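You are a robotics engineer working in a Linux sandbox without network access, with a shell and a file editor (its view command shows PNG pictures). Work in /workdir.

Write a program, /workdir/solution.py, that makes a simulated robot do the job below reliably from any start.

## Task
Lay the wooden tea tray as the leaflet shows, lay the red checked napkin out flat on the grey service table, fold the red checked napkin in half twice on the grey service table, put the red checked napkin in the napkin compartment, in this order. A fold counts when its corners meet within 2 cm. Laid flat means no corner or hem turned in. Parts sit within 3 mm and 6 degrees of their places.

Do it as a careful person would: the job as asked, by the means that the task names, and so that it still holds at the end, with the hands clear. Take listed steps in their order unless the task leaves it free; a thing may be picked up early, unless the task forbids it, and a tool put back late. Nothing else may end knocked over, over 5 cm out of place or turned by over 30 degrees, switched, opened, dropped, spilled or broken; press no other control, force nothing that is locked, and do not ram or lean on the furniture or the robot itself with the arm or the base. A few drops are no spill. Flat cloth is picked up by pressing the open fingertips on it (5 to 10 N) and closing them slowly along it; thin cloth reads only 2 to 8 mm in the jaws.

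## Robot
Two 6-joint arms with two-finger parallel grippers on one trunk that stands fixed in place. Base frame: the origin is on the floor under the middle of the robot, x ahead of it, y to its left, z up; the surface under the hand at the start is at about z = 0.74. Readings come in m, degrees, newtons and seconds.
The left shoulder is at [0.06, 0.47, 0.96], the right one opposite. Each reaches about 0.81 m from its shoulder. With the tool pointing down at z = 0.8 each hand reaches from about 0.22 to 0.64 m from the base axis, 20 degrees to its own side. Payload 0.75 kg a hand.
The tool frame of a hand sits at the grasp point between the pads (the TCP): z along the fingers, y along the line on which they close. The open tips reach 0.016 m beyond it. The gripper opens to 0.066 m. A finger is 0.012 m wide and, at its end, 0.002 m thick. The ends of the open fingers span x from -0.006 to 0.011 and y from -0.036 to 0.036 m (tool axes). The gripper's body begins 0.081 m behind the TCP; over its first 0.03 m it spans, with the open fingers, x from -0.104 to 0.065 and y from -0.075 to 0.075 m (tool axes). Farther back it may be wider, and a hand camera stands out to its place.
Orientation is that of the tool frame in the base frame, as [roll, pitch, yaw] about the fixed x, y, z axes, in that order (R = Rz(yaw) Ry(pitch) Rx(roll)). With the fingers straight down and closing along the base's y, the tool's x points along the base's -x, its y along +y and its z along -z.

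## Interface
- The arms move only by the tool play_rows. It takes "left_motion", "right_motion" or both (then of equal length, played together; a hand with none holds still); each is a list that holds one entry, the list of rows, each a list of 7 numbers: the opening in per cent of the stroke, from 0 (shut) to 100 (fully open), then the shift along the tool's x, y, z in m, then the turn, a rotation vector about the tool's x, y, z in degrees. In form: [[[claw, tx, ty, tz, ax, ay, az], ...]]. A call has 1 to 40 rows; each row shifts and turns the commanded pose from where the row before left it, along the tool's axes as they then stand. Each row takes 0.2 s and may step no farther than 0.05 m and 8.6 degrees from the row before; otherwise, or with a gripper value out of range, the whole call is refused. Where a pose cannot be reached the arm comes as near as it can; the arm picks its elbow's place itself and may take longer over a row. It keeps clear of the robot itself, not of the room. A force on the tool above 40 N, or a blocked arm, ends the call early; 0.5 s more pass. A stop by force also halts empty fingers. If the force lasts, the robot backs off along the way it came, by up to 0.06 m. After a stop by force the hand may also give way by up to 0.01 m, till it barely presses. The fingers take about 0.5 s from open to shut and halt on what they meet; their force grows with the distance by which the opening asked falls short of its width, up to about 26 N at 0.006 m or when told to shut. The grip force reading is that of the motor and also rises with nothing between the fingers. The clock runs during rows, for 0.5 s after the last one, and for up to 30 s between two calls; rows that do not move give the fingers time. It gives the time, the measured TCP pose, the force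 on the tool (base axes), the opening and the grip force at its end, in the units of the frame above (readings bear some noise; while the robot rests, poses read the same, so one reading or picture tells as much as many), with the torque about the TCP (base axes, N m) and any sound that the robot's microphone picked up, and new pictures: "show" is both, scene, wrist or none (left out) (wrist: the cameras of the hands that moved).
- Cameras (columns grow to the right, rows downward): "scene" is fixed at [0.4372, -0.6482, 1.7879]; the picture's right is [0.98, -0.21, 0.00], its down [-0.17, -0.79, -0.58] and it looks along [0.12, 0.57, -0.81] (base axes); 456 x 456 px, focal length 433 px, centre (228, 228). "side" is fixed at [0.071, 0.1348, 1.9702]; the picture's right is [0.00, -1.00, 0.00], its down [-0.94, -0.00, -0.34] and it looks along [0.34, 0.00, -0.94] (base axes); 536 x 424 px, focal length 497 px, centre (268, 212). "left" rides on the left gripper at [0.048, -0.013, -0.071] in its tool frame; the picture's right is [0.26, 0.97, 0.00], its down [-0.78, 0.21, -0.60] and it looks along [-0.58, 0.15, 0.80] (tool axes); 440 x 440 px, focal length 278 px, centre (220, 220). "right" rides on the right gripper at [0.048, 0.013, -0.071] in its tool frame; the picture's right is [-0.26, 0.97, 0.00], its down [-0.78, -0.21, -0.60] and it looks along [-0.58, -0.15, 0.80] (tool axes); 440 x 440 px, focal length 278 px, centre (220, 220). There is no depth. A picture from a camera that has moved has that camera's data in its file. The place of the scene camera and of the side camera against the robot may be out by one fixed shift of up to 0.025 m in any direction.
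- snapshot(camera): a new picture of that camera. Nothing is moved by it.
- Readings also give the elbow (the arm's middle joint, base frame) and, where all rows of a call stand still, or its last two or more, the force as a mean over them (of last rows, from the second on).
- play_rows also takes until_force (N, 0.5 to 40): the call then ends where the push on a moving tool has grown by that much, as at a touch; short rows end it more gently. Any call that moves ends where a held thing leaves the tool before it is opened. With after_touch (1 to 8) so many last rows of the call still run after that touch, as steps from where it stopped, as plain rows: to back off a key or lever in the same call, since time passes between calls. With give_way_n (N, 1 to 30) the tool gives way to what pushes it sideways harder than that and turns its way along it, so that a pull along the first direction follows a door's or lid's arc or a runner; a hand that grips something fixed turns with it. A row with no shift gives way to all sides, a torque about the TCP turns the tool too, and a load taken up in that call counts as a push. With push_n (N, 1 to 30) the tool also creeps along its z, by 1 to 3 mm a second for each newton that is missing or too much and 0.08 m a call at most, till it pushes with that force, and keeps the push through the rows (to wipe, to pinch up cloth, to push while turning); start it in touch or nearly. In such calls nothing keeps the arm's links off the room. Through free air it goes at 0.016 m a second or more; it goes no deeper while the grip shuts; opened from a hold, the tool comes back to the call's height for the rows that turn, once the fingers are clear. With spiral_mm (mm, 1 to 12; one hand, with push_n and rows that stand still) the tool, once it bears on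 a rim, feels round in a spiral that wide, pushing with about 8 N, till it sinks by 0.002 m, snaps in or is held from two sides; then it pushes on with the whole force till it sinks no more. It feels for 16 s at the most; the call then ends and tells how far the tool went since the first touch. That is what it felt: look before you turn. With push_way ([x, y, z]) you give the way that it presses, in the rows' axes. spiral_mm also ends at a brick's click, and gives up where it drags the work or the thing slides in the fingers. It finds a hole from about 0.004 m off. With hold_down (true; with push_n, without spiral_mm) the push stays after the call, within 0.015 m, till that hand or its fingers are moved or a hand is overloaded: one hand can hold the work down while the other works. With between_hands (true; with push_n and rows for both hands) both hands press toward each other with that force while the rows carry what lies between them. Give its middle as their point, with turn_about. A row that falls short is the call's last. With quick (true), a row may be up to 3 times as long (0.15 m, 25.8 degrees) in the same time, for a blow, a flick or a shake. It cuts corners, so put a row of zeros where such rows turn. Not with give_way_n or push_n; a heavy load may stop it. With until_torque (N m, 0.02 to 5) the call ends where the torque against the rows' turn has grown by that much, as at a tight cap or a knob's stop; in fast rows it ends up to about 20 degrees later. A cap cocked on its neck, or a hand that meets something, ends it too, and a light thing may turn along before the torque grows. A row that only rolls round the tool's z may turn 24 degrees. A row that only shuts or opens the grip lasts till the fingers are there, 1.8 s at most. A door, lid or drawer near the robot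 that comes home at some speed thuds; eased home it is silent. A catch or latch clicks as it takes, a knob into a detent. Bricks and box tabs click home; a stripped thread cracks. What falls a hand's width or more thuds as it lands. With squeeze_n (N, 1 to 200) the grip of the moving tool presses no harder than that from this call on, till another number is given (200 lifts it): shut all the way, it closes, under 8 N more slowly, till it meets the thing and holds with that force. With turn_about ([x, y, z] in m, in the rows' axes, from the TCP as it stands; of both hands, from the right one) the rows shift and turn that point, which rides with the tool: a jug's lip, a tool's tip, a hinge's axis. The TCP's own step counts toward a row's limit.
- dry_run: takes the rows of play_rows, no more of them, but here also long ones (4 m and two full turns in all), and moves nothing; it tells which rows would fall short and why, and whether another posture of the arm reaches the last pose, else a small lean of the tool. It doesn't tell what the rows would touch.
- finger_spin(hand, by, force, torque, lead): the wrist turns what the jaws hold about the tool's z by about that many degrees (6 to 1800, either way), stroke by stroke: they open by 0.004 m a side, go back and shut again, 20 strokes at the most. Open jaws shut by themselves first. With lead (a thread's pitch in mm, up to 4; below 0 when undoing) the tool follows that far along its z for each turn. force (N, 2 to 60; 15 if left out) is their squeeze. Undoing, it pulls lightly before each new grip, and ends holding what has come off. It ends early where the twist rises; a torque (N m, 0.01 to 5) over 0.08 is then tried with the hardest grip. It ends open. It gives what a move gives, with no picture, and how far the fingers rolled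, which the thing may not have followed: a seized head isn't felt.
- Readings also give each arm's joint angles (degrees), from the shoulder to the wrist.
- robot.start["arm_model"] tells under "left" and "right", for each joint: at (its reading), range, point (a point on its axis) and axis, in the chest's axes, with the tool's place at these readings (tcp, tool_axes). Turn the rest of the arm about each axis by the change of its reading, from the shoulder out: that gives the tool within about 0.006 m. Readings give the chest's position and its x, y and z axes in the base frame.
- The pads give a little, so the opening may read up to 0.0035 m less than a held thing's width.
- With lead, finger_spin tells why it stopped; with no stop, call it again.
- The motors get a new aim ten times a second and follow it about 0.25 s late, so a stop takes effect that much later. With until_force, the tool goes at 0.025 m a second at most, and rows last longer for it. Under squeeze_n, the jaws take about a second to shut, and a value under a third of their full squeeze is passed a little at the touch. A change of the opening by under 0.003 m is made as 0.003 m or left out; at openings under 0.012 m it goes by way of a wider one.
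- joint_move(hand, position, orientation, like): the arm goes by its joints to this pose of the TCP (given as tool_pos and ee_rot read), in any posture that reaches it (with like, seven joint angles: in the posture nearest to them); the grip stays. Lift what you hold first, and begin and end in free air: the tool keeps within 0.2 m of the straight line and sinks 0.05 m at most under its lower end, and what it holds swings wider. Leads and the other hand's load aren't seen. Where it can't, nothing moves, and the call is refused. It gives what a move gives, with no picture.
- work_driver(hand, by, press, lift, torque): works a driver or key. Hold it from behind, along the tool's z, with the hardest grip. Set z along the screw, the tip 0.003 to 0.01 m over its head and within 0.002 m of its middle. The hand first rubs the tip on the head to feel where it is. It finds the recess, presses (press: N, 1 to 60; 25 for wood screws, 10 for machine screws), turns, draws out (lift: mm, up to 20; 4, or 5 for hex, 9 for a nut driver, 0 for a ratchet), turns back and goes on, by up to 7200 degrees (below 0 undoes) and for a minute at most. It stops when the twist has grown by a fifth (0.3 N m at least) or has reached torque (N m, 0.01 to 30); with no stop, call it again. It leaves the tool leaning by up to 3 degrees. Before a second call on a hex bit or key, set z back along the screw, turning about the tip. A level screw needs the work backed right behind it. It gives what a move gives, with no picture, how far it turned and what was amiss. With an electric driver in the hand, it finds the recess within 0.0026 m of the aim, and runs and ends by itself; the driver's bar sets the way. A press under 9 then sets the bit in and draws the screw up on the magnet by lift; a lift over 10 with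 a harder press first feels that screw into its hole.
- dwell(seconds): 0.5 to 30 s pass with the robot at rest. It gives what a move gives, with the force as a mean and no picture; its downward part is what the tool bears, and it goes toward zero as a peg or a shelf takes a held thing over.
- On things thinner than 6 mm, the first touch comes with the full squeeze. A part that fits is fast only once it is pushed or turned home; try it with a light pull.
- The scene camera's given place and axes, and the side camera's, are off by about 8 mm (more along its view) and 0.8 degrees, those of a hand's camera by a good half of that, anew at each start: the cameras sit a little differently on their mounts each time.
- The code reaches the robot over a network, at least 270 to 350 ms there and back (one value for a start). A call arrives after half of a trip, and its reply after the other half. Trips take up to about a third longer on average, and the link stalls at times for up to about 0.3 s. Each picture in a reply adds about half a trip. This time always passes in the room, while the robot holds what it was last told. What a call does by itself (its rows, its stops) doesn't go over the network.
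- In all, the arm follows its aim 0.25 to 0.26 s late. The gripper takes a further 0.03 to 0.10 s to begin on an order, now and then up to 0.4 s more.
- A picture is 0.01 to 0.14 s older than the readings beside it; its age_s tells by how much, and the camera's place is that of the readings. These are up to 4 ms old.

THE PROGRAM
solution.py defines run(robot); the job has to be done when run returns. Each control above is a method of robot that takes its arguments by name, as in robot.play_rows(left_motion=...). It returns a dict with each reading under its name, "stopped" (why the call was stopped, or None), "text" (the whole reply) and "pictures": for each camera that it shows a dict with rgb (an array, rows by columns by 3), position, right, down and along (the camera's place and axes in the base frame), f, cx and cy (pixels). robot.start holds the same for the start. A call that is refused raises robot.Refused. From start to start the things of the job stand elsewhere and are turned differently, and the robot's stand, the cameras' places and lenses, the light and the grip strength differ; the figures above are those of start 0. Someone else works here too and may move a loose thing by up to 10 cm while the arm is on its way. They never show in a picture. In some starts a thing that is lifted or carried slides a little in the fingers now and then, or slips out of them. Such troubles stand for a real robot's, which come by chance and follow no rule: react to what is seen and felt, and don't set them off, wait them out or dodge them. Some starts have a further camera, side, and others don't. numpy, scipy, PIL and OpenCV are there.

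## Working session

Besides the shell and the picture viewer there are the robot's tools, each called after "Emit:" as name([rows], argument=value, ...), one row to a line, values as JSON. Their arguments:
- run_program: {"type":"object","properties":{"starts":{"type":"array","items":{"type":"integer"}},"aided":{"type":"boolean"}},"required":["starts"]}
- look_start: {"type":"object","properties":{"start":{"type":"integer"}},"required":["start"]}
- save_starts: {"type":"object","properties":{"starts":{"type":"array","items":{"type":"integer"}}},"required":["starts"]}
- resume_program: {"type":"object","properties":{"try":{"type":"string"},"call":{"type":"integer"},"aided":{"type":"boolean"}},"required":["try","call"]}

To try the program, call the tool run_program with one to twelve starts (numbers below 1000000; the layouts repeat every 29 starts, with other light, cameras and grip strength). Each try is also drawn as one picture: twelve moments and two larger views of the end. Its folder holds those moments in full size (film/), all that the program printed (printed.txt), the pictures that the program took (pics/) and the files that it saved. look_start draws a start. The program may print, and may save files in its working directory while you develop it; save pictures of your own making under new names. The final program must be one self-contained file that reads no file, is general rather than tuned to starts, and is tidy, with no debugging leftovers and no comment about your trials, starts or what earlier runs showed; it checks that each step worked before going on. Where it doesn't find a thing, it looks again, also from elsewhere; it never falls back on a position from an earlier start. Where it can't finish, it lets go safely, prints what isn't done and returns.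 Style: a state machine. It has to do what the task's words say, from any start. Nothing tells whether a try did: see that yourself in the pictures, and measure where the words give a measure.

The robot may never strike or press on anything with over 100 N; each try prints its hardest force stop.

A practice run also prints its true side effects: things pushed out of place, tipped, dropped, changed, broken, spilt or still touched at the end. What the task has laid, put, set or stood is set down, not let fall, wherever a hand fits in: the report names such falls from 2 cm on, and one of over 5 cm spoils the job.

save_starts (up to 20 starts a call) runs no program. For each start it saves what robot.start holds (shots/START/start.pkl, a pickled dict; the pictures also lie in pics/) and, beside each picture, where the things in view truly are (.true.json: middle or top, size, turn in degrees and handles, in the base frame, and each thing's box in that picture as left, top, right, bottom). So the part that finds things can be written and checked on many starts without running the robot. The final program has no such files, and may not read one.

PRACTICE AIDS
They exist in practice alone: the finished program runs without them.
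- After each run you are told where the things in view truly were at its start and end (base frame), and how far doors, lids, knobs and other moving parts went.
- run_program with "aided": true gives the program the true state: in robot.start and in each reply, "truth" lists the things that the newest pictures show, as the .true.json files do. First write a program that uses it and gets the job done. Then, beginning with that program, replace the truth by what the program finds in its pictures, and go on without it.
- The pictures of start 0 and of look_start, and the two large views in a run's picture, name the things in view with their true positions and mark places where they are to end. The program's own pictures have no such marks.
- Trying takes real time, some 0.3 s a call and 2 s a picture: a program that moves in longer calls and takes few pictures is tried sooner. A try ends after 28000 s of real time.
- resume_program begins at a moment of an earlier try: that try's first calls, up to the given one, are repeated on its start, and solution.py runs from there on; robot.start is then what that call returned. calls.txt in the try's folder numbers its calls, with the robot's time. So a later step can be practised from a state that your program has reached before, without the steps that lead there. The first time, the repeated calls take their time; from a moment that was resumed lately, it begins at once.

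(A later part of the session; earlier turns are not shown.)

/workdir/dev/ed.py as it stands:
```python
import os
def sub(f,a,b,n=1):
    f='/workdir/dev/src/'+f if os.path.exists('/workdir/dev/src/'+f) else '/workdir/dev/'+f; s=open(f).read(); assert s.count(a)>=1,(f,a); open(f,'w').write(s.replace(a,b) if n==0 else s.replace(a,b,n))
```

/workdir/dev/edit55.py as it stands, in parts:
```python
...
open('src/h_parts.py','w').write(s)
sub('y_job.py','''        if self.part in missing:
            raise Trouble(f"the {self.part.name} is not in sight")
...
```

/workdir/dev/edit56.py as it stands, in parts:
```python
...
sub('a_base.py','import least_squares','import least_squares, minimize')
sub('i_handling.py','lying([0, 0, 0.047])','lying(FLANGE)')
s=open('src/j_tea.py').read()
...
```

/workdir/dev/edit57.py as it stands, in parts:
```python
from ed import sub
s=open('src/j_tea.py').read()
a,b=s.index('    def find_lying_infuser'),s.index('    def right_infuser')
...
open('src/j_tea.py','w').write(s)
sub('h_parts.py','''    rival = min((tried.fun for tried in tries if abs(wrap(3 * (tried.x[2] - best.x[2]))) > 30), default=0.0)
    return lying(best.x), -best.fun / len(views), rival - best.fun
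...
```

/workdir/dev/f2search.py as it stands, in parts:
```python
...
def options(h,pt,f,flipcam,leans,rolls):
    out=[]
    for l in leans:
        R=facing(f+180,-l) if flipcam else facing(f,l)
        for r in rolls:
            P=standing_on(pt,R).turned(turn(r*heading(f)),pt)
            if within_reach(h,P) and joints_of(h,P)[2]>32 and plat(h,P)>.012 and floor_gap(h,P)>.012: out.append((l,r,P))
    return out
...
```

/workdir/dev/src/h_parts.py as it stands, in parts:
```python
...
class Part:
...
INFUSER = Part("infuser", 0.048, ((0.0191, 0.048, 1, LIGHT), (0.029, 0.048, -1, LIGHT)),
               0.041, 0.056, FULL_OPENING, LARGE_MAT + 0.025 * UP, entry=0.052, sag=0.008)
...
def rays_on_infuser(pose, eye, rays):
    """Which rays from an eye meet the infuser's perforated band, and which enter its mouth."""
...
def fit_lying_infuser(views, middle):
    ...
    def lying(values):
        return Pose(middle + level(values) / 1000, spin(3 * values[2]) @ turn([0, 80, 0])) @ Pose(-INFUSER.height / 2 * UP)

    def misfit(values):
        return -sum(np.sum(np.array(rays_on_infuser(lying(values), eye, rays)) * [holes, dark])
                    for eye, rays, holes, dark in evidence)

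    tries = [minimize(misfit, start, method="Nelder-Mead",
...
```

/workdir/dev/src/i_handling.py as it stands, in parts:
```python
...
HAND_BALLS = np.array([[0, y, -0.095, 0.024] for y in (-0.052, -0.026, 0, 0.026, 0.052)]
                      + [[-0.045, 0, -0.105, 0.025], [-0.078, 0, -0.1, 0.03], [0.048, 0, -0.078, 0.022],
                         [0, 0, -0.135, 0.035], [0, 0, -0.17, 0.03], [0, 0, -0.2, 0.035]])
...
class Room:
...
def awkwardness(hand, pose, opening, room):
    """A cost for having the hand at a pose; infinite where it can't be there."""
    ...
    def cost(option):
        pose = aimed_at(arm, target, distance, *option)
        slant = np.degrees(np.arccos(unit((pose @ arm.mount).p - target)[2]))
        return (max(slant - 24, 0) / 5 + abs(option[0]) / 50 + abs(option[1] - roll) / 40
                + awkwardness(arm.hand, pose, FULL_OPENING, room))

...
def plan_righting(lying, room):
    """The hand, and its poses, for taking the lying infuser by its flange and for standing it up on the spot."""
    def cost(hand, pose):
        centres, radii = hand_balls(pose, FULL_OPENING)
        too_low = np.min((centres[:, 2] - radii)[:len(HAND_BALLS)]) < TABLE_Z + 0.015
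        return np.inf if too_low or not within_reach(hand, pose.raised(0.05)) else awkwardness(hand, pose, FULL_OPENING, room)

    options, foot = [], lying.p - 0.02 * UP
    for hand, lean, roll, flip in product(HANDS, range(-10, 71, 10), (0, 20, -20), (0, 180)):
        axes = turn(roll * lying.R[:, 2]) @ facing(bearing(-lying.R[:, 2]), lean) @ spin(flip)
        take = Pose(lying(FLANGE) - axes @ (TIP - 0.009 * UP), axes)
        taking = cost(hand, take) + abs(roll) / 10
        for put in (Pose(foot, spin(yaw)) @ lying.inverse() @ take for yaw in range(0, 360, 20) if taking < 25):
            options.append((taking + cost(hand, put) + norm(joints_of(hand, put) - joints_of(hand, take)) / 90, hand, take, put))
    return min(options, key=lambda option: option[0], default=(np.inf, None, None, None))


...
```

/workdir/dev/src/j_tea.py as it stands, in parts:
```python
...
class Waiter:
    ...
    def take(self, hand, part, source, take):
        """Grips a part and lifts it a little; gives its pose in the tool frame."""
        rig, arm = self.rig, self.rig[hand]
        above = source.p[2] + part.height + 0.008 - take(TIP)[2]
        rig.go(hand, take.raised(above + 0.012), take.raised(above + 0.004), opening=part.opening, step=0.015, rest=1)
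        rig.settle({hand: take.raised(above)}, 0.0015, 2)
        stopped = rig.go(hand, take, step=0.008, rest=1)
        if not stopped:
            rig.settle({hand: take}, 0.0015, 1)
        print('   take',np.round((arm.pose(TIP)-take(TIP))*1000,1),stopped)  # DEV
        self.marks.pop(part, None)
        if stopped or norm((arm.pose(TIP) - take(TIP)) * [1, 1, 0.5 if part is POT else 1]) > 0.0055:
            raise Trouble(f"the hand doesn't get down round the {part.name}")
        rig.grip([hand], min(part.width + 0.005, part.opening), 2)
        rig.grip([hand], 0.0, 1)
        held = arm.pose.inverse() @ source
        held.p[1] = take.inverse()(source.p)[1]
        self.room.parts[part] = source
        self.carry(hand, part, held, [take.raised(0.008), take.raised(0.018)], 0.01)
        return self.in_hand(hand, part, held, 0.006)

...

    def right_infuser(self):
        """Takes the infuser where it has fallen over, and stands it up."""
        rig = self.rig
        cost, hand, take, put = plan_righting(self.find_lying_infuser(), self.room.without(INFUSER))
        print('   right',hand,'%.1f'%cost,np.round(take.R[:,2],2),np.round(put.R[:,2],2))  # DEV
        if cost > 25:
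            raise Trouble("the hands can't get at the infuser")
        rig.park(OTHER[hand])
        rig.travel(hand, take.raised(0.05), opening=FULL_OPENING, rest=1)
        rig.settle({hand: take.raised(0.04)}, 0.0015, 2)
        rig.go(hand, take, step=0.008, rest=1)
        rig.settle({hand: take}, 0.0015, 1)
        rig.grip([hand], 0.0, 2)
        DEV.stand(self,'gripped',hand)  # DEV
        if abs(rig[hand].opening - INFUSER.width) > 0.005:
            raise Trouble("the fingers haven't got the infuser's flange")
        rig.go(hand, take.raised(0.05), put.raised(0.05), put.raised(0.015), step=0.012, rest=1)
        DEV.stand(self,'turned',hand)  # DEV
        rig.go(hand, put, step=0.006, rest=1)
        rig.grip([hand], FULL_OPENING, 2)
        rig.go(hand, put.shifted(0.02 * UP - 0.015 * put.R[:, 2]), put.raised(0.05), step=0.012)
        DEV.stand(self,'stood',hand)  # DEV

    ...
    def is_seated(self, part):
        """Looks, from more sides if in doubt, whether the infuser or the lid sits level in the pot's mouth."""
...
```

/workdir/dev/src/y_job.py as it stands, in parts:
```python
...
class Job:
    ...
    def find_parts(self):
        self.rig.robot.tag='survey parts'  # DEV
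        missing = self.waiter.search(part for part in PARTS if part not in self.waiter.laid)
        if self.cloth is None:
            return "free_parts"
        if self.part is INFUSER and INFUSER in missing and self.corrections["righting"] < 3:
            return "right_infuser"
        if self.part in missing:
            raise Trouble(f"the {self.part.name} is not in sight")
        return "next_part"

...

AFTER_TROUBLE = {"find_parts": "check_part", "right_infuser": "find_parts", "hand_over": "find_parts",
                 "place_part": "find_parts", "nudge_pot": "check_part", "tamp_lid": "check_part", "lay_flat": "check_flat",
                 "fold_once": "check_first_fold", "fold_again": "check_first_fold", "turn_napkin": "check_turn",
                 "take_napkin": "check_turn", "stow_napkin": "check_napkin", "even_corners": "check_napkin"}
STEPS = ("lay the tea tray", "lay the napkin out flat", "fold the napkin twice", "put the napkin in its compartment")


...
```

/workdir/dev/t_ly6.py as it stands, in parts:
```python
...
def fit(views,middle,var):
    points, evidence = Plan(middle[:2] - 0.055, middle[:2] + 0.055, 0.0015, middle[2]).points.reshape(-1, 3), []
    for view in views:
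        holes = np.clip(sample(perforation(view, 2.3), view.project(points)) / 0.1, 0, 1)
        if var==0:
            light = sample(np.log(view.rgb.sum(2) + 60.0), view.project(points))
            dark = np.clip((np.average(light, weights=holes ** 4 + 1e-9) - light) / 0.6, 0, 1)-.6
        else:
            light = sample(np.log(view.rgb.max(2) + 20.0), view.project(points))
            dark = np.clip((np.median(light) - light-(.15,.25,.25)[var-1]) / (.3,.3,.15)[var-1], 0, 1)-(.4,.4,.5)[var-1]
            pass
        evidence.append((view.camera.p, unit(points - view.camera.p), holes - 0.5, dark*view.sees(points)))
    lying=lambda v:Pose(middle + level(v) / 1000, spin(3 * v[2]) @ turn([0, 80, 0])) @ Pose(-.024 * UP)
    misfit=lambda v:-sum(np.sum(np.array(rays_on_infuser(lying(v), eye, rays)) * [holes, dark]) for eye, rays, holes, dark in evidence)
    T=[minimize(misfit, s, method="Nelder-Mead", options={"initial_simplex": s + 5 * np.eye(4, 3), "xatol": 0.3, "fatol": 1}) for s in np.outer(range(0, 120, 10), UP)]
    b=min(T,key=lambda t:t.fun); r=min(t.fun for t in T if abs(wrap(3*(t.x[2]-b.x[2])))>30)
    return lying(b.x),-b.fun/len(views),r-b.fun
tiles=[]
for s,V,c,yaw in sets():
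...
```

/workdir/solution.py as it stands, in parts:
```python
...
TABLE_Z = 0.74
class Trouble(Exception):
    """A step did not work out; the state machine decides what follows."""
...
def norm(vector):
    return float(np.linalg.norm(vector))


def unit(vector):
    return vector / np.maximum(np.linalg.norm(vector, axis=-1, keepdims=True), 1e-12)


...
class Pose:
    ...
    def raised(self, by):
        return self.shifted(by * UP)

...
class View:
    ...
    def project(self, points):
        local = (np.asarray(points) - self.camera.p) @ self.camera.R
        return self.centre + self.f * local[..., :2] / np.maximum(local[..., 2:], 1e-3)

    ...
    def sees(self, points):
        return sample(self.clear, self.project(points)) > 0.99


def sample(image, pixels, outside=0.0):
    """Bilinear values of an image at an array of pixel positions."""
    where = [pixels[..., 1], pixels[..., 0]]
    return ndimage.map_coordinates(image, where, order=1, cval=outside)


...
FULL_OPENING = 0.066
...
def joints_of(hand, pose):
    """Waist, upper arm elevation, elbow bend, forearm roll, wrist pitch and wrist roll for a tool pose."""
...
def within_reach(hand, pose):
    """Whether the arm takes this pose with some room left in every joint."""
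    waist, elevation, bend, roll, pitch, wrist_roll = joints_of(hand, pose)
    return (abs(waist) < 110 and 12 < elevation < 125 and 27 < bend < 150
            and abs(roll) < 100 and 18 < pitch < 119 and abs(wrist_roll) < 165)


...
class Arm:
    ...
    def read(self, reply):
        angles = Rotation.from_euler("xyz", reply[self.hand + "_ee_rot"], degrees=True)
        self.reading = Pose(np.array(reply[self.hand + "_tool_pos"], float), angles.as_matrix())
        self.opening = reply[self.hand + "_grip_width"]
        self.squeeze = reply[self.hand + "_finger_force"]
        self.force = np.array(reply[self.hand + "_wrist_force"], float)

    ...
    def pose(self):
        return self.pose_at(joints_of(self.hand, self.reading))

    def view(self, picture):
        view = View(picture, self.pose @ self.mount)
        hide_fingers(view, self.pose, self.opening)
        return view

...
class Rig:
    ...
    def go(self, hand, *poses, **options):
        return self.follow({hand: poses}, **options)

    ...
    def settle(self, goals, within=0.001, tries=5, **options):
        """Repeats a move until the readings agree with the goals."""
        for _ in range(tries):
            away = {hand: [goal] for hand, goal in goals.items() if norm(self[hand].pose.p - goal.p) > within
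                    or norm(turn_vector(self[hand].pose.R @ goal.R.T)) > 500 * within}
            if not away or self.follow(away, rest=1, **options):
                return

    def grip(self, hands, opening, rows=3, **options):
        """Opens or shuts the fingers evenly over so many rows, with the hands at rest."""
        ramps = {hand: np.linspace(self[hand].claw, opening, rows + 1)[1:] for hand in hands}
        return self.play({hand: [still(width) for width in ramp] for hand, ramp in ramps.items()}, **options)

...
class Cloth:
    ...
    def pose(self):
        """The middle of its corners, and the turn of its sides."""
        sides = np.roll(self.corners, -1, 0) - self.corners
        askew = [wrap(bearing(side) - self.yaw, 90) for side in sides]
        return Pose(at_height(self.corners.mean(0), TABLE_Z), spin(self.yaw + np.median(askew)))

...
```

```bash
cd /workdir/dev; cat > edit58.py <<'EOF'
from ed import sub
sub('h_parts.py','''        light = sample(np.log(view.rgb.sum(2) + 60.0), view.project(points))
        dark = np.clip((np.average(light, weights=holes ** 4 + 1e-9) - light) / 0.6, 0, 1)
        evidence.append((view.camera.p, unit(points - view.camera.p), holes - 0.5, dark - 0.6))
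''','''        light = sample(np.log(view.rgb.max(2) + 20.0), view.project(points))
        dark = np.clip((np.median(light) - light - 0.25) / 0.3, 0, 1)
        evidence.append((view.camera.p, unit(points - view.camera.p), [holes - 0.5, (dark - 0.4) * view.sees(points)]))
''')
sub('h_parts.py','''        return -sum(np.sum(np.array(rays_on_infuser(lying(values), eye, rays)) * [holes, dark])
                    for eye, rays, holes, dark in evidence)
''','''        return -sum(np.sum(weights, where=rays_on_infuser(lying(values), eye, rays)) for eye, rays, weights in evidence)
''')
sub('i_handling.py','''        too_low = np.min((centres[:, 2] - radii)[:len(HAND_BALLS)]) < TABLE_Z + 0.015
        return np.inf if too_low or not within_reach(hand, pose.raised(0.05)) else awkwardness(hand, pose, FULL_OPENING, room)
''','''        if np.min((centres[:, 2] - radii)[:len(HAND_BALLS)]) < TABLE_Z + 0.015 or not within_reach(hand, pose.raised(0.05)):
            return np.inf
        return awkwardness(hand, pose, FULL_OPENING, room)
''')
sub('i_handling.py','''            options.append((taking + cost(hand, put) + norm(joints_of(hand, put) - joints_of(hand, take)) / 90, hand, take, put))
''','''            swing = norm(joints_of(hand, put) - joints_of(hand, take))
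            options.append((taking + cost(hand, put) + swing / 90, hand, take, put))
''')
sub('j_tea.py','''        rig.go(hand, take, step=0.008, rest=1)
        rig.settle({hand: take}, 0.0015, 1)
        rig.grip([hand], 0.0, 2)
''','''        if rig.go(hand, take, step=0.008, rest=1):
            raise Trouble("the hand doesn't get down round the infuser")
        rig.settle({hand: take}, 0.0015, 1)
        rig.grip([hand], 0.0, 2)
''')
sub('y_job.py','''self.corrections["righting"] < 3:''','''self.corrections["righting"] < 4:''')
sub('y_job.py','''    def right_infuser(self):
        self.corrections["righting"] += 1
''','''    def right_infuser(self):
        """An infuser that stands nowhere, not even on the pot, has fallen over."""
        self.corrections["righting"] += 1
        if self.waiter.is_seated(INFUSER) or INFUSER in self.waiter.room.parts:
            return "check_part"
''')
s=open('src/y_job.py').read()
a,b=s.index('AFTER_TROUBLE = '),s.index('STEPS = ')
s=s[:a]+'''AFTER_TROUBLE = {"find_parts": "check_part", "right_infuser": "find_parts", "hand_over": "find_parts",
                 "place_part": "find_parts", "nudge_pot": "check_part", "tamp_lid": "check_part",
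                 "lay_flat": "check_flat", "fold_once": "check_first_fold", "fold_again": "check_first_fold",
                 "turn_napkin": "check_turn", "take_napkin": "check_turn", "stow_napkin": "check_napkin",
                 "even_corners": "check_napkin"}
'''+s[b:]
open('src/y_job.py','w').write(s)
EOF
python3 edit58.py; python3 build.py; cat > lint.py <<'EOF'
import re,ast
s=open('/workdir/solution.py').read()
for i,l in enumerate(s.splitlines(),1):
    if len(l)>125: print('long',i,len(l))
    if 'DEV' in l or 'truth' in l or l!=l.rstrip(): print('dev',i,l)
t=ast.parse(s); names=set()
for n in ast.walk(t):
    if isinstance(n,(ast.FunctionDef,ast.ClassDef)): names.add(n.name)
    if isinstance(n,(ast.Import,ast.ImportFrom)): names|={a.asname or a.name for a in n.names}
for n in t.body:
    if isinstance(n,ast.Assign):
        names|={x.id for tg in n.targets for x in ast.walk(tg) if isinstance(x,ast.Name)}
for n in sorted(names):
    if not n.startswith('__') and len(re.findall(r'\b'+n+r'\b',s))<2: print('unused',n)
print([l.strip() for l in s.splitlines() if 'print(' in l])
EOF
python3 lint.py; python3 -m pyflakes ../solution.py 2>&1 | head; sed -i 's/^tiles=\[\]/for s,V,c,yaw in list(sets())[:8]:\n    P,sc=fit_lying_infuser(V,c+[.003,.002,0]); print(s,round(sc),round(wrap(bearing(P.R[:,2])-yaw)),round(fit_lying_infuser(V[:1],c)[1]))\nsys.exit()/' t_ly6.py; python3 t_ly6.py
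```

```text
2193 lines
['print(f"{state}: {trouble}")', 'print("Not done: " + "; ".join(STEPS[job.steps_done:]) if job.steps_done < len(STEPS) else "Done.")']
python3.13: No module named pyflakes
203 295 2 338
204 376 -2 425
206 305 2 350
207 278 1 403
209 275 -1 310
210 324 0 357
211 385 -1 421
212 337 0 364
```

```bash
cd /workdir/dev; cp ../solution.py old/solution_057.py; cp -r src old/src_057; md5sum ../solution.py; cat score.py | head -40
```

```text
0e3880e808f78301ac5a715076b659c8  ../solution.py
import sys,glob,pickle,re,numpy as np
for run in sys.argv[1:]:
  for d in sorted(glob.glob(f'/workdir/runs/{run}_start*'),key=lambda d:int(d.split('start')[-1])):
    L=pickle.load(open(d+'/log.pkl','rb')); T={}
    for e in L: T.update({t['name']:t for t in e.get('truth',[])})
    out=open(d+'/out.txt').read(); s=d.split('start')[-1]
    tr=T['wooden tea tray']; key=[k for k in tr if 'yaw' in k or 'turn' in k][0]
    a=np.radians(tr[key]+90); R=np.array([[np.cos(a),-np.sin(a)],[np.sin(a),np.cos(a)]]); loc=lambda n:1000*(np.array(T[n]['centre'][:2])-tr['centre'][:2])@R
    try:
        pot=T['small steel teapot']; b=np.radians(pot[key]-tr[key]-90)
        pe=loc('small steel teapot')-2.7*np.array([np.cos(b),np.sin(b)])-[103,-36]
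        tea='pot %.1f %+.0f° cup %.1f z %d,%d'%(np.hypot(*pe),np.degrees(b)+90,np.hypot(*(loc('clay cup')-[103,74])),round(1000*T['tea infuser']['centre'][2])-797,round(1000*T['teapot lid']['centre'][2])-829)
    except KeyError: tea=''
    f1=re.findall(r'open \S+ (-?\d+,-?\d+ \| -?\d+,-?\d+)\n',out); m=re.findall(r'open \S+ (.*) MAX (\d+)',out)
    tro=[l[:48] for l in out.split('\n') if re.match(r'[a-z_]+: |The |Not done|Trace',l)]
    print(f'{s} L{int(s)%29}',tea,'| F1',f1[0] if f1 else '','| F2',' > '.join(x[1] for x in m),'|',m[0][0] if m else '','>',m[-1][0] if m else '','| box',*re.findall(r'in box (\S+)',out)[-1:],*re.findall(r'beyond (\S+)',out)[-1:],'| st',*re.findall(r'stripes (\S+)',out),'| drags',out.count('drag left'),'nudges',out.count('nudge ['))
    for t in dict.fromkeys(tro): print('     ',t,'x',tro.count(t))
```

Emit:
run_program(starts=[271,272,273,274,275,276,277,278,279,280,281,282])

```text
start 271: the program ran to its end; ended at 681 s after 302 calls; force stops 0; side effects: none; picture: runs/057_start271/film.png
truly, at the start (base frame, m): small steel teapot middle [0.668, 0.233, 0.78], turned 18.0 degrees; tea infuser middle [0.474, 0.214, 0.764], turned -36.0 degrees; teapot lid middle [0.388, 0.38, 0.755], turned 98.0 degrees; clay cup middle [0.506, 0.352, 0.771], turned -106.0 degrees; red checked napkin middle [0.382, -0.008, 0.74], its own corners [[0.198, 0.141, 0.741], [0.233, -0.18, 0.741], [0.555, -0.151, 0.741], [0.52, 0.17, 0.741]], 100% lying open; grey service table top [0.52, 0.04, 0.74], turned -90.0 degrees; napkin compartment top [0.319, -0.305, 0.746], turned -90.0 degrees; wooden tea tray middle [0.388, -0.305, 0.753], turned -90.0 degrees
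truly, at the end (base frame, m): small steel teapot middle [0.49, -0.343, 0.788], turned -91.0 degrees; tea infuser middle [0.491, -0.34, 0.797], turned -109.0 degrees; teapot lid middle [0.49, -0.34, 0.829], turned 18.0 degrees; clay cup middle [0.49, -0.232, 0.779], turned -168.0 degrees; red checked napkin middle [0.32, -0.294, 0.751], its own corners [[0.397, -0.223, 0.747], [0.395, -0.218, 0.749], [0.393, -0.212, 0.748], [0.394, -0.22, 0.747]], 25% lying open; grey service table top [0.52, 0.04, 0.74], turned -90.0 degrees; napkin compartment top [0.319, -0.305, 0.746], turned -90.0 degrees; wooden tea tray middle [0.388, -0.305, 0.753], turned -90.0 degrees
Done.

start 272: the program ran to its end; ended at 727 s after 326 calls; force stops 0; side effects: none; picture: runs/057_start272/film.png
truly, at the start (base frame, m): small steel teapot middle [0.554, 0.366, 0.78], turned 119.0 degrees; tea infuser middle [0.407, 0.376, 0.764], turned -174.0 degrees; teapot lid middle [0.228, 0.207, 0.755], turned -99.0 degrees; clay cup middle [0.293, 0.43, 0.771], turned -39.0 degrees; red checked napkin middle [0.421, 0.075, 0.74], its own corners [[0.322, 0.29, 0.741], [0.212, -0.014, 0.741], [0.514, -0.13, 0.741], [0.624, 0.174, 0.741]], 100% lying open; grey service table top [0.52, 0.04, 0.74], turned -90.0 degrees; napkin compartment top [0.319, -0.305, 0.746], turned -90.0 degrees; wooden tea tray middle [0.388, -0.305, 0.753], turned -90.0 degrees
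truly, at the end (base frame, m): small steel teapot middle [0.492, -0.343, 0.788], turned -88.0 degrees; tea infuser middle [0.492, -0.341, 0.797], turned 96.0 degrees; teapot lid middle [0.492, -0.34, 0.829], turned -46.0 degrees; clay cup middle [0.49, -0.231, 0.779], turned -97.0 degrees; red checked napkin middle [0.324, -0.307, 0.751], its own corners [[0.4, -0.229, 0.747], [0.395, -0.231, 0.75], [0.395, -0.228, 0.749], [0.395, -0.226, 0.748]], 26% lying open; grey service table top [0.52, 0.04, 0.74], turned -90.0 degrees; napkin compartment top [0.319, -0.305, 0.746], turned -90.0 degrees; wooden tea tray middle [0.388, -0.305, 0.753], turned -90.0 degrees; tea tray leaflet middle [0.698, -0.271, 0.873], turned -88.0 degrees
fold_again: a pinch hasn't taken the napkin as it should
Done.

start 273: the program ran to its end; ended at 662 s after 282 calls; force stops 0; side effects: none; picture: runs/057_start273/film.png
truly, at the start (base frame, m): small steel teapot middle [0.331, 0.482, 0.78], turned 155.0 degrees; tea infuser middle [0.491, 0.341, 0.764], turned 35.0 degrees; teapot lid middle [0.369, 0.279, 0.755], turned -64.0 degrees; clay cup middle [0.28, 0.373, 0.771], turned -2.0 degrees; red checked napkin middle [0.395, 0.083, 0.74], its own corners [[0.233, 0.255, 0.741], [0.226, -0.068, 0.741], [0.548, -0.082, 0.741], [0.556, 0.241, 0.741]], 100% lying open; grey service table top [0.52, 0.09, 0.74], turned -90.0 degrees; napkin compartment top [0.319, -0.255, 0.746], turned -90.0 degrees; wooden tea tray middle [0.388, -0.255, 0.753], turned -90.0 degrees
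truly, at the end (base frame, m): small steel teapot middle [0.493, -0.293, 0.788], turned -92.0 degrees; tea infuser middle [0.494, -0.289, 0.797], turned -47.0 degrees; teapot lid middle [0.493, -0.29, 0.829], turned -132.0 degrees; clay cup middle [0.491, -0.18, 0.779], turned -51.0 degrees; red checked napkin middle [0.314, -0.258, 0.75], its own corners [[0.404, -0.203, 0.747], [0.383, -0.174, 0.747], [0.38, -0.164, 0.747], [0.401, -0.2, 0.747]], 29% lying open; grey service table top [0.52, 0.09, 0.74], turned -90.0 degrees; napkin compartment top [0.319, -0.255, 0.746], turned -90.0 degrees; wooden tea tray middle [0.388, -0.255, 0.753], turned -90.0 degrees
Done.

start 274: the program ran to its end; ended at 681 s after 313 calls; force stops 0; side effects: none; picture: runs/057_start274/film.png
truly, at the start (base frame, m): small steel teapot middle [0.623, 0.293, 0.78], turned 59.0 degrees; tea infuser middle [0.477, 0.291, 0.764], turned 32.0 degrees; teapot lid middle [0.391, 0.471, 0.755], turned -51.0 degrees; clay cup middle [0.252, 0.272, 0.771], turned -36.0 degrees; red checked napkin middle [0.444, 0.046, 0.74], its own corners [[0.248, 0.178, 0.741], [0.311, -0.138, 0.741], [0.629, -0.081, 0.741], [0.566, 0.235, 0.741]], 100% lying open; grey service table top [0.52, 0.04, 0.74], turned -90.0 degrees; napkin compartment top [0.319, -0.305, 0.746], turned -90.0 degrees; wooden tea tray middle [0.388, -0.305, 0.753], turned -90.0 degrees
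truly, at the end (base frame, m): small steel teapot middle [0.492, -0.344, 0.788], turned -91.0 degrees; tea infuser middle [0.493, -0.341, 0.797], turned -47.0 degrees; teapot lid middle [0.493, -0.341, 0.829], turned -151.0 degrees; clay cup middle [0.491, -0.23, 0.779], turned -55.0 degrees; red checked napkin middle [0.323, -0.307, 0.749], its own corners [[0.4, -0.226, 0.747], [0.392, -0.228, 0.751], [0.392, -0.228, 0.749], [0.398, -0.227, 0.748]], 27% lying open; grey service table top [0.52, 0.04, 0.74], turned -90.0 degrees; napkin compartment top [0.319, -0.305, 0.746], turned -90.0 degrees; wooden tea tray middle [0.388, -0.305, 0.753], turned -90.0 degrees
fold_again: a pinch hasn't taken the napkin as it should
Done.

start 275: the program ran to its end; ended at 676 s after 292 calls; force stops 0; side effects: none; picture: runs/057_start275/film.png
truly, at the start (base frame, m): small steel teapot middle [0.459, 0.448, 0.78], turned -82.0 degrees; tea infuser middle [0.294, 0.391, 0.764], turned 102.0 degrees; teapot lid middle [0.433, 0.311, 0.755], turned 35.0 degrees; clay cup middle [0.323, 0.486, 0.771], turned -23.0 degrees; red checked napkin middle [0.386, 0.087, 0.74], its own corners [[0.193, 0.219, 0.729], [0.252, -0.097, 0.741], [0.57, -0.041, 0.741], [0.509, 0.276, 0.741]], 100% lying open; grey service table top [0.57, 0.09, 0.74], turned -90.0 degrees; napkin compartment top [0.369, -0.255, 0.746], turned -90.0 degrees; wooden tea tray middle [0.438, -0.255, 0.753], turned -90.0 degrees
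truly, at the end (base frame, m): small steel teapot middle [0.541, -0.294, 0.788], turned -90.0 degrees; tea infuser middle [0.542, -0.29, 0.797], turned 25.0 degrees; teapot lid middle [0.541, -0.29, 0.829], turned -45.0 degrees; clay cup middle [0.539, -0.182, 0.779], turned -83.0 degrees; red checked napkin middle [0.367, -0.261, 0.751], its own corners [[0.437, -0.178, 0.747], [0.43, -0.177, 0.749], [0.432, -0.176, 0.748], [0.432, -0.176, 0.747]], 26% lying open; grey service table top [0.57, 0.09, 0.74], turned -90.0 degrees; napkin compartment top [0.369, -0.255, 0.746], turned -90.0 degrees; wooden tea tray middle [0.438, -0.255, 0.753], turned -90.0 degrees
Done.

start 276: the program ran to its end; ended at 693 s after 307 calls; force stops 0; side effects: none; picture: runs/057_start276/film.png
truly, at the start (base frame, m): small steel teapot middle [0.591, 0.38, 0.78], turned -140.0 degrees; tea infuser middle [0.345, 0.328, 0.764], turned -103.0 degrees; teapot lid middle [0.457, 0.404, 0.755], turned -177.0 degrees; clay cup middle [0.439, 0.546, 0.771], turned 44.0 degrees; red checked napkin middle [0.467, 0.069, 0.74], its own corners [[0.267, 0.196, 0.741], [0.339, -0.119, 0.741], [0.655, -0.053, 0.746], [0.583, 0.262, 0.741]], 100% lying open; grey service table top [0.57, 0.09, 0.74], turned -90.0 degrees; napkin compartment top [0.369, -0.255, 0.746], turned -90.0 degrees; wooden tea tray middle [0.438, -0.255, 0.753], turned -90.0 degrees
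truly, at the end (base frame, m): small steel teapot middle [0.542, -0.294, 0.788], turned -91.0 degrees; tea infuser middle [0.543, -0.291, 0.797], turned -172.0 degrees; teapot lid middle [0.543, -0.291, 0.829], turned 94.0 degrees; clay cup middle [0.541, -0.182, 0.779], turned 24.0 degrees; red checked napkin middle [0.375, -0.259, 0.749], its own corners [[0.457, -0.183, 0.747], [0.449, -0.184, 0.75], [0.45, -0.184, 0.749], [0.45, -0.182, 0.748]], 27% lying open; grey service table top [0.57, 0.09, 0.74], turned -90.0 degrees; napkin compartment top [0.369, -0.255, 0.746], turned -90.0 degrees; wooden tea tray middle [0.438, -0.255, 0.753], turned -90.0 degrees
Done.

start 277: the program ran to its end; ended at 659 s after 300 calls; force stops 0; side effects: none; picture: runs/057_start277/film.png
truly, at the start (base frame, m): small steel teapot middle [0.455, 0.462, 0.78], turned 22.0 degrees; tea infuser middle [0.442, 0.28, 0.764], turned -171.0 degrees; teapot lid middle [0.23, 0.309, 0.755], turned -72.0 degrees; clay cup middle [0.353, 0.308, 0.771], turned -106.0 degrees; red checked napkin middle [0.442, 0.073, 0.74], its own corners [[0.253, 0.215, 0.741], [0.3, -0.104, 0.741], [0.62, -0.064, 0.741], [0.573, 0.256, 0.741]], 100% lying open; grey service table top [0.52, 0.04, 0.74], turned -90.0 degrees; napkin compartment top [0.319, -0.305, 0.746], turned -90.0 degrees; wooden tea tray middle [0.388, -0.305, 0.753], turned -90.0 degrees; tea tray leaflet middle [0.72, -0.075, 0.873], turned -87.0 degrees
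truly, at the end (base frame, m): small steel teapot middle [0.49, -0.343, 0.788], turned -88.0 degrees; tea infuser middle [0.491, -0.341, 0.797], turned 124.0 degrees; teapot lid middle [0.491, -0.34, 0.829], turned -136.0 degrees; clay cup middle [0.491, -0.231, 0.779], turned -156.0 degrees; red checked napkin middle [0.324, -0.303, 0.75], its own corners [[0.402, -0.223, 0.747], [0.394, -0.226, 0.75], [0.394, -0.222, 0.749], [0.397, -0.221, 0.747]], 26% lying open; grey service table top [0.52, 0.04, 0.74], turned -90.0 degrees; napkin compartment top [0.319, -0.305, 0.746], turned -90.0 degrees; wooden tea tray middle [0.388, -0.305, 0.753], turned -90.0 degrees
Done.

start 278: the program ran to its end; ended at 791 s after 358 calls; force stops 0; side effects: none; picture: runs/057_start278/film.png
truly, at the start (base frame, m): small steel teapot middle [0.604, 0.325, 0.78], turned -82.0 degrees; tea infuser middle [0.387, 0.353, 0.764], turned -89.0 degrees; teapot lid middle [0.368, 0.518, 0.755], turned 15.0 degrees; clay cup middle [0.497, 0.596, 0.771], turned 27.0 degrees; red checked napkin middle [0.412, 0.103, 0.74], its own corners [[0.209, 0.225, 0.74], [0.289, -0.088, 0.741], [0.604, -0.014, 0.741], [0.523, 0.299, 0.741]], 100% lying open; grey service table top [0.57, 0.09, 0.74], turned -90.0 degrees; napkin compartment top [0.369, -0.255, 0.746], turned -90.0 degrees; wooden tea tray middle [0.438, -0.255, 0.753], turned -90.0 degrees
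truly, at the end (base frame, m): small steel teapot middle [0.539, -0.294, 0.788], turned -91.0 degrees; tea infuser middle [0.54, -0.29, 0.797], turned -170.0 degrees; teapot lid middle [0.54, -0.29, 0.829], turned -94.0 degrees; clay cup middle [0.542, -0.181, 0.779], turned 6.0 degrees; red checked napkin middle [0.366, -0.262, 0.752], its own corners [[0.437, -0.184, 0.747], [0.433, -0.183, 0.75], [0.437, -0.182, 0.749], [0.435, -0.185, 0.748]], 25% lying open; grey service table top [0.57, 0.09, 0.74], turned -90.0 degrees; napkin compartment top [0.369, -0.255, 0.746], turned -90.0 degrees; wooden tea tray middle [0.438, -0.255, 0.753], turned -90.0 degrees
Done.

start 279: the program ran to its end; ended at 713 s after 313 calls; force stops 0; side effects: none; picture: runs/057_start279/film.png
truly, at the start (base frame, m): small steel teapot middle [0.497, 0.481, 0.78], turned 83.0 degrees; tea infuser middle [0.475, 0.278, 0.764], turned 87.0 degrees; teapot lid middle [0.439, 0.614, 0.755], turned -130.0 degrees; clay cup middle [0.295, 0.311, 0.771], turned -60.0 degrees; red checked napkin middle [0.394, 0.062, 0.74], its own corners [[0.315, 0.284, 0.741], [0.189, -0.007, 0.715], [0.465, -0.132, 0.771], [0.604, 0.142, 0.741]], 100% lying open; grey service table top [0.57, 0.09, 0.74], turned -90.0 degrees; napkin compartment top [0.369, -0.255, 0.746], turned -90.0 degrees; wooden tea tray middle [0.438, -0.255, 0.753], turned -90.0 degrees
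truly, at the end (base frame, m): small steel teapot middle [0.543, -0.293, 0.788], turned -91.0 degrees; tea infuser middle [0.542, -0.289, 0.797], turned 2.0 degrees; teapot lid middle [0.543, -0.29, 0.829], turned 178.0 degrees; clay cup middle [0.541, -0.181, 0.779], turned -101.0 degrees; red checked napkin middle [0.376, -0.274, 0.75], its own corners [[0.457, -0.199, 0.747], [0.452, -0.203, 0.75], [0.455, -0.199, 0.749], [0.451, -0.2, 0.748]], 26% lying open; grey service table top [0.57, 0.09, 0.74], turned -90.0 degrees; napkin compartment top [0.369, -0.255, 0.746], turned -90.0 degrees; wooden tea tray middle [0.438, -0.255, 0.753], turned -90.0 degrees
hand_over: the lid is not in the hand (stopped in row 1 (left hand): the held thing left the tool; the commanded pose is now the measured one)
Done.

start 280: the program ran to its end; ended at 700 s after 303 calls; force stops 0; side effects: none; picture: runs/057_start280/film.png
truly, at the start (base frame, m): small steel teapot middle [0.494, 0.3, 0.78], turned 102.0 degrees; tea infuser middle [0.303, 0.369, 0.764], turned -129.0 degrees; teapot lid middle [0.369, 0.233, 0.755], turned -118.0 degrees; clay cup middle [0.473, 0.531, 0.771], turned 20.0 degrees; red checked napkin middle [0.452, 0.025, 0.74], its own corners [[0.277, 0.184, 0.741], [0.295, -0.139, 0.741], [0.618, -0.128, 0.741], [0.6, 0.195, 0.741]], 100% lying open; grey service table top [0.57, 0.04, 0.74], turned -90.0 degrees; napkin compartment top [0.369, -0.305, 0.746], turned -90.0 degrees; wooden tea tray middle [0.438, -0.305, 0.753], turned -90.0 degrees
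truly, at the end (base frame, m): small steel teapot middle [0.54, -0.345, 0.788], turned -90.0 degrees; tea infuser middle [0.542, -0.342, 0.797], turned 150.0 degrees; teapot lid middle [0.541, -0.342, 0.829], turned -178.0 degrees; clay cup middle [0.542, -0.231, 0.779], turned -91.0 degrees; red checked napkin middle [0.378, -0.306, 0.749], its own corners [[0.46, -0.229, 0.747], [0.455, -0.231, 0.749], [0.45, -0.229, 0.749], [0.456, -0.229, 0.748]], 27% lying open; grey service table top [0.57, 0.04, 0.74], turned -90.0 degrees; napkin compartment top [0.369, -0.305, 0.746], turned -90.0 degrees; wooden tea tray middle [0.438, -0.305, 0.753], turned -90.0 degrees
Done.

start 281: the program ran to its end; ended at 901 s after 387 calls; force stops 0; side effects: none; picture: runs/057_start281/film.png
truly, at the start (base frame, m): small steel teapot middle [0.459, 0.215, 0.78], turned 3.0 degrees; tea infuser middle [0.386, 0.431, 0.764], turned -5.0 degrees; teapot lid middle [0.298, 0.382, 0.755], turned -87.0 degrees; clay cup middle [0.388, 0.331, 0.771], turned 57.0 degrees; red checked napkin middle [0.396, 0.002, 0.74], its own corners [[0.203, 0.14, 0.741], [0.258, -0.179, 0.741], [0.578, -0.131, 0.741], [0.523, 0.188, 0.741]], 100% lying open; grey service table top [0.52, 0.04, 0.74], turned -90.0 degrees; napkin compartment top [0.319, -0.305, 0.746], turned -90.0 degrees; wooden tea tray middle [0.388, -0.305, 0.753], turned -90.0 degrees
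truly, at the end (base frame, m): small steel teapot middle [0.491, -0.343, 0.788], turned -92.0 degrees; tea infuser middle [0.491, -0.34, 0.797], turned -95.0 degrees; teapot lid middle [0.492, -0.34, 0.829], turned -165.0 degrees; clay cup middle [0.491, -0.231, 0.779], turned -4.0 degrees; red checked napkin middle [0.336, -0.307, 0.749], its own corners [[0.415, -0.232, 0.747], [0.414, -0.227, 0.749], [0.396, -0.218, 0.748], [0.41, -0.237, 0.748]], 27% lying open; grey service table top [0.52, 0.04, 0.74], turned -90.0 degrees; napkin compartment top [0.319, -0.305, 0.746], turned -90.0 degrees; wooden tea tray middle [0.388, -0.305, 0.753], turned -90.0 degrees
fold_once: a pinch hasn't taken the napkin as it should
fold_again: a pinch hasn't taken the napkin as it should
Done.

start 282: the program ran to its end; ended at 646 s after 292 calls; force stops 0; side effects: none; picture: runs/057_start282/film.png
truly, at the start (base frame, m): small steel teapot middle [0.551, 0.509, 0.78], turned -7.0 degrees; tea infuser middle [0.471, 0.34, 0.764], turned 47.0 degrees; teapot lid middle [0.632, 0.29, 0.755], turned 68.0 degrees; clay cup middle [0.289, 0.48, 0.771], turned 123.0 degrees; red checked napkin middle [0.452, 0.127, 0.74], its own corners [[0.279, 0.287, 0.741], [0.294, -0.035, 0.741], [0.617, -0.027, 0.741], [0.602, 0.296, 0.741]], 100% lying open; grey service table top [0.57, 0.09, 0.74], turned -90.0 degrees; napkin compartment top [0.369, -0.255, 0.746], turned -90.0 degrees; wooden tea tray middle [0.438, -0.255, 0.753], turned -90.0 degrees
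truly, at the end (base frame, m): small steel teapot middle [0.542, -0.295, 0.788], turned -91.0 degrees; tea infuser middle [0.542, -0.293, 0.797], turned -25.0 degrees; teapot lid middle [0.542, -0.291, 0.829], turned -11.0 degrees; clay cup middle [0.542, -0.18, 0.779], turned 52.0 degrees; red checked napkin middle [0.369, -0.261, 0.753], its own corners [[0.405, -0.182, 0.747], [0.441, -0.173, 0.747], [0.447, -0.175, 0.747], [0.415, -0.181, 0.747]], 27% lying open; grey service table top [0.57, 0.09, 0.74], turned -90.0 degrees; napkin compartment top [0.369, -0.255, 0.746], turned -90.0 degrees; wooden tea tray middle [0.438, -0.255, 0.753], turned -90.0 degrees
Done.
```

```bash
cd /workdir/dev; cat sheet.py; for s in 273 282 281; do ls ../runs/057_start$s/pics/*.png | tail -22 | xargs -n1 basename | tr '\n' ' '; echo; done; tail -50 ../runs/057_start273/calls.txt | cut -c1-150
```

```text
"""sheet.py rundir names... : contact sheet of the program's pictures"""
import sys,glob,os
from PIL import Image,ImageDraw
d=glob.glob('/workdir/runs/'+sys.argv[1].replace('/','_start'))[0]
fs=sorted(glob.glob(d+'/pics/*.png'))
if len(sys.argv)==2: print(' '.join(os.path.basename(f)[:-4] for f in fs)); sys.exit()
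sel=[]
for a in sys.argv[2:]:
    if '-' in a:
        lo,hi=map(int,a.split('-')); sel+=[f for f in fs if lo<=int(os.path.basename(f)[:3])<=hi]
    else: sel+=[f for f in fs if os.path.basename(f).startswith(a)]
n=len(sel); c=min(n,4 if n>6 else 3); s=440 if n<=6 else 360
im=Image.new('RGB',(c*s,((n+c-1)//c)*s))
for k,f in enumerate(sel):
    p=Image.open(f).convert('RGB').resize((s,s)); ImageDraw.Draw(p).text((4,4),os.path.basename(f),fill=(255,255,0)); im.paste(p,((k%c)*s,(k//c)*s))
im.save('/workdir/view/a.png')
210_left.png 210_right.png 212_left.png 212_right.png 214_left.png 214_right.png 233_left.png 233_right.png 235_left.png 235_right.png 241_left.png 248_left.png 255_left.png 277_left.png 279_left.png 281_right.png 295_right.png 296_right.png 317_right.png 318_right.png 326_right.png 327_right.png 
229_right.png 230_left.png 230_right.png 231_left.png 231_right.png 233_left.png 233_right.png 250_left.png 250_right.png 252_left.png 252_right.png 259_left.png 265_left.png 287_left.png 288_left.png 290_right.png 305_right.png 306_right.png 328_right.png 329_right.png 336_right.png 337_right.png 
300_left.png 308_left.png 308_right.png 310_left.png 310_right.png 317_left.png 322_left.png 328_left.png 333_left.png 364_left.png 365_left.png 367_right.png 382_right.png 383_right.png 398_right.png 399_right.png 420_right.png 421_right.png 428_right.png 429_right.png 437_right.png 438_right.png 
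233 529.3 s play_rows
234 533.0 s play_rows
235 538.7 s play_rows
236 542.3 s play_rows
237 545.6 s play_rows
238 548.0 s play_rows
239 550.4 s play_rows
240 554.7 s play_rows
241 555.9 s play_rows
242 558.0 s play_rows
243 559.5 s play_rows
244 561.0 s play_rows
245 562.5 s play_rows
246 564.0 s play_rows
247 565.5 s play_rows
248 571.0 s play_rows
249 573.7 s play_rows
250 576.8 s play_rows
251 580.2 s play_rows
252 583.7 s play_rows
253 590.1 s play_rows
254 594.4 s play_rows
255 595.7 s play_rows
256 597.7 s play_rows
257 599.2 s play_rows
258 600.3 s play_rows
259 601.8 s play_rows
260 603.1 s play_rows
261 604.9 s play_rows
262 606.2 s play_rows
263 608.5 s play_rows
264 611.2 s play_rows
265 612.5 s play_rows
266 615.2 s play_rows
267 617.4 s play_rows
268 621.3 s play_rows
269 623.0 s play_rows
270 626.7 s play_rows
271 630.5 s play_rows
272 632.9 s play_rows
273 636.5 s play_rows
274 641.8 s play_rows
275 643.1 s play_rows
276 645.2 s play_rows
277 646.6 s play_rows
278 648.5 s play_rows
279 651.4 s play_rows
280 653.8 s play_rows
281 657.3 s play_rows
282 662.0 s play_rows
```

```bash
cd /workdir/dev; python3 sheet.py 057/273 212 214 233 235 241 248 255 277 281 295 317 326; cp ../view/a.png ../view/b.png; python3 sheet.py 057/282 231 233 250 252 259 265 287 290 305 328 336; cp ../view/a.png ../view/c.png; python3 sheet.py 057/281 308 310 317 322 328 333 364 367 382 398 420 428 437
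```

```text
(no output)
```

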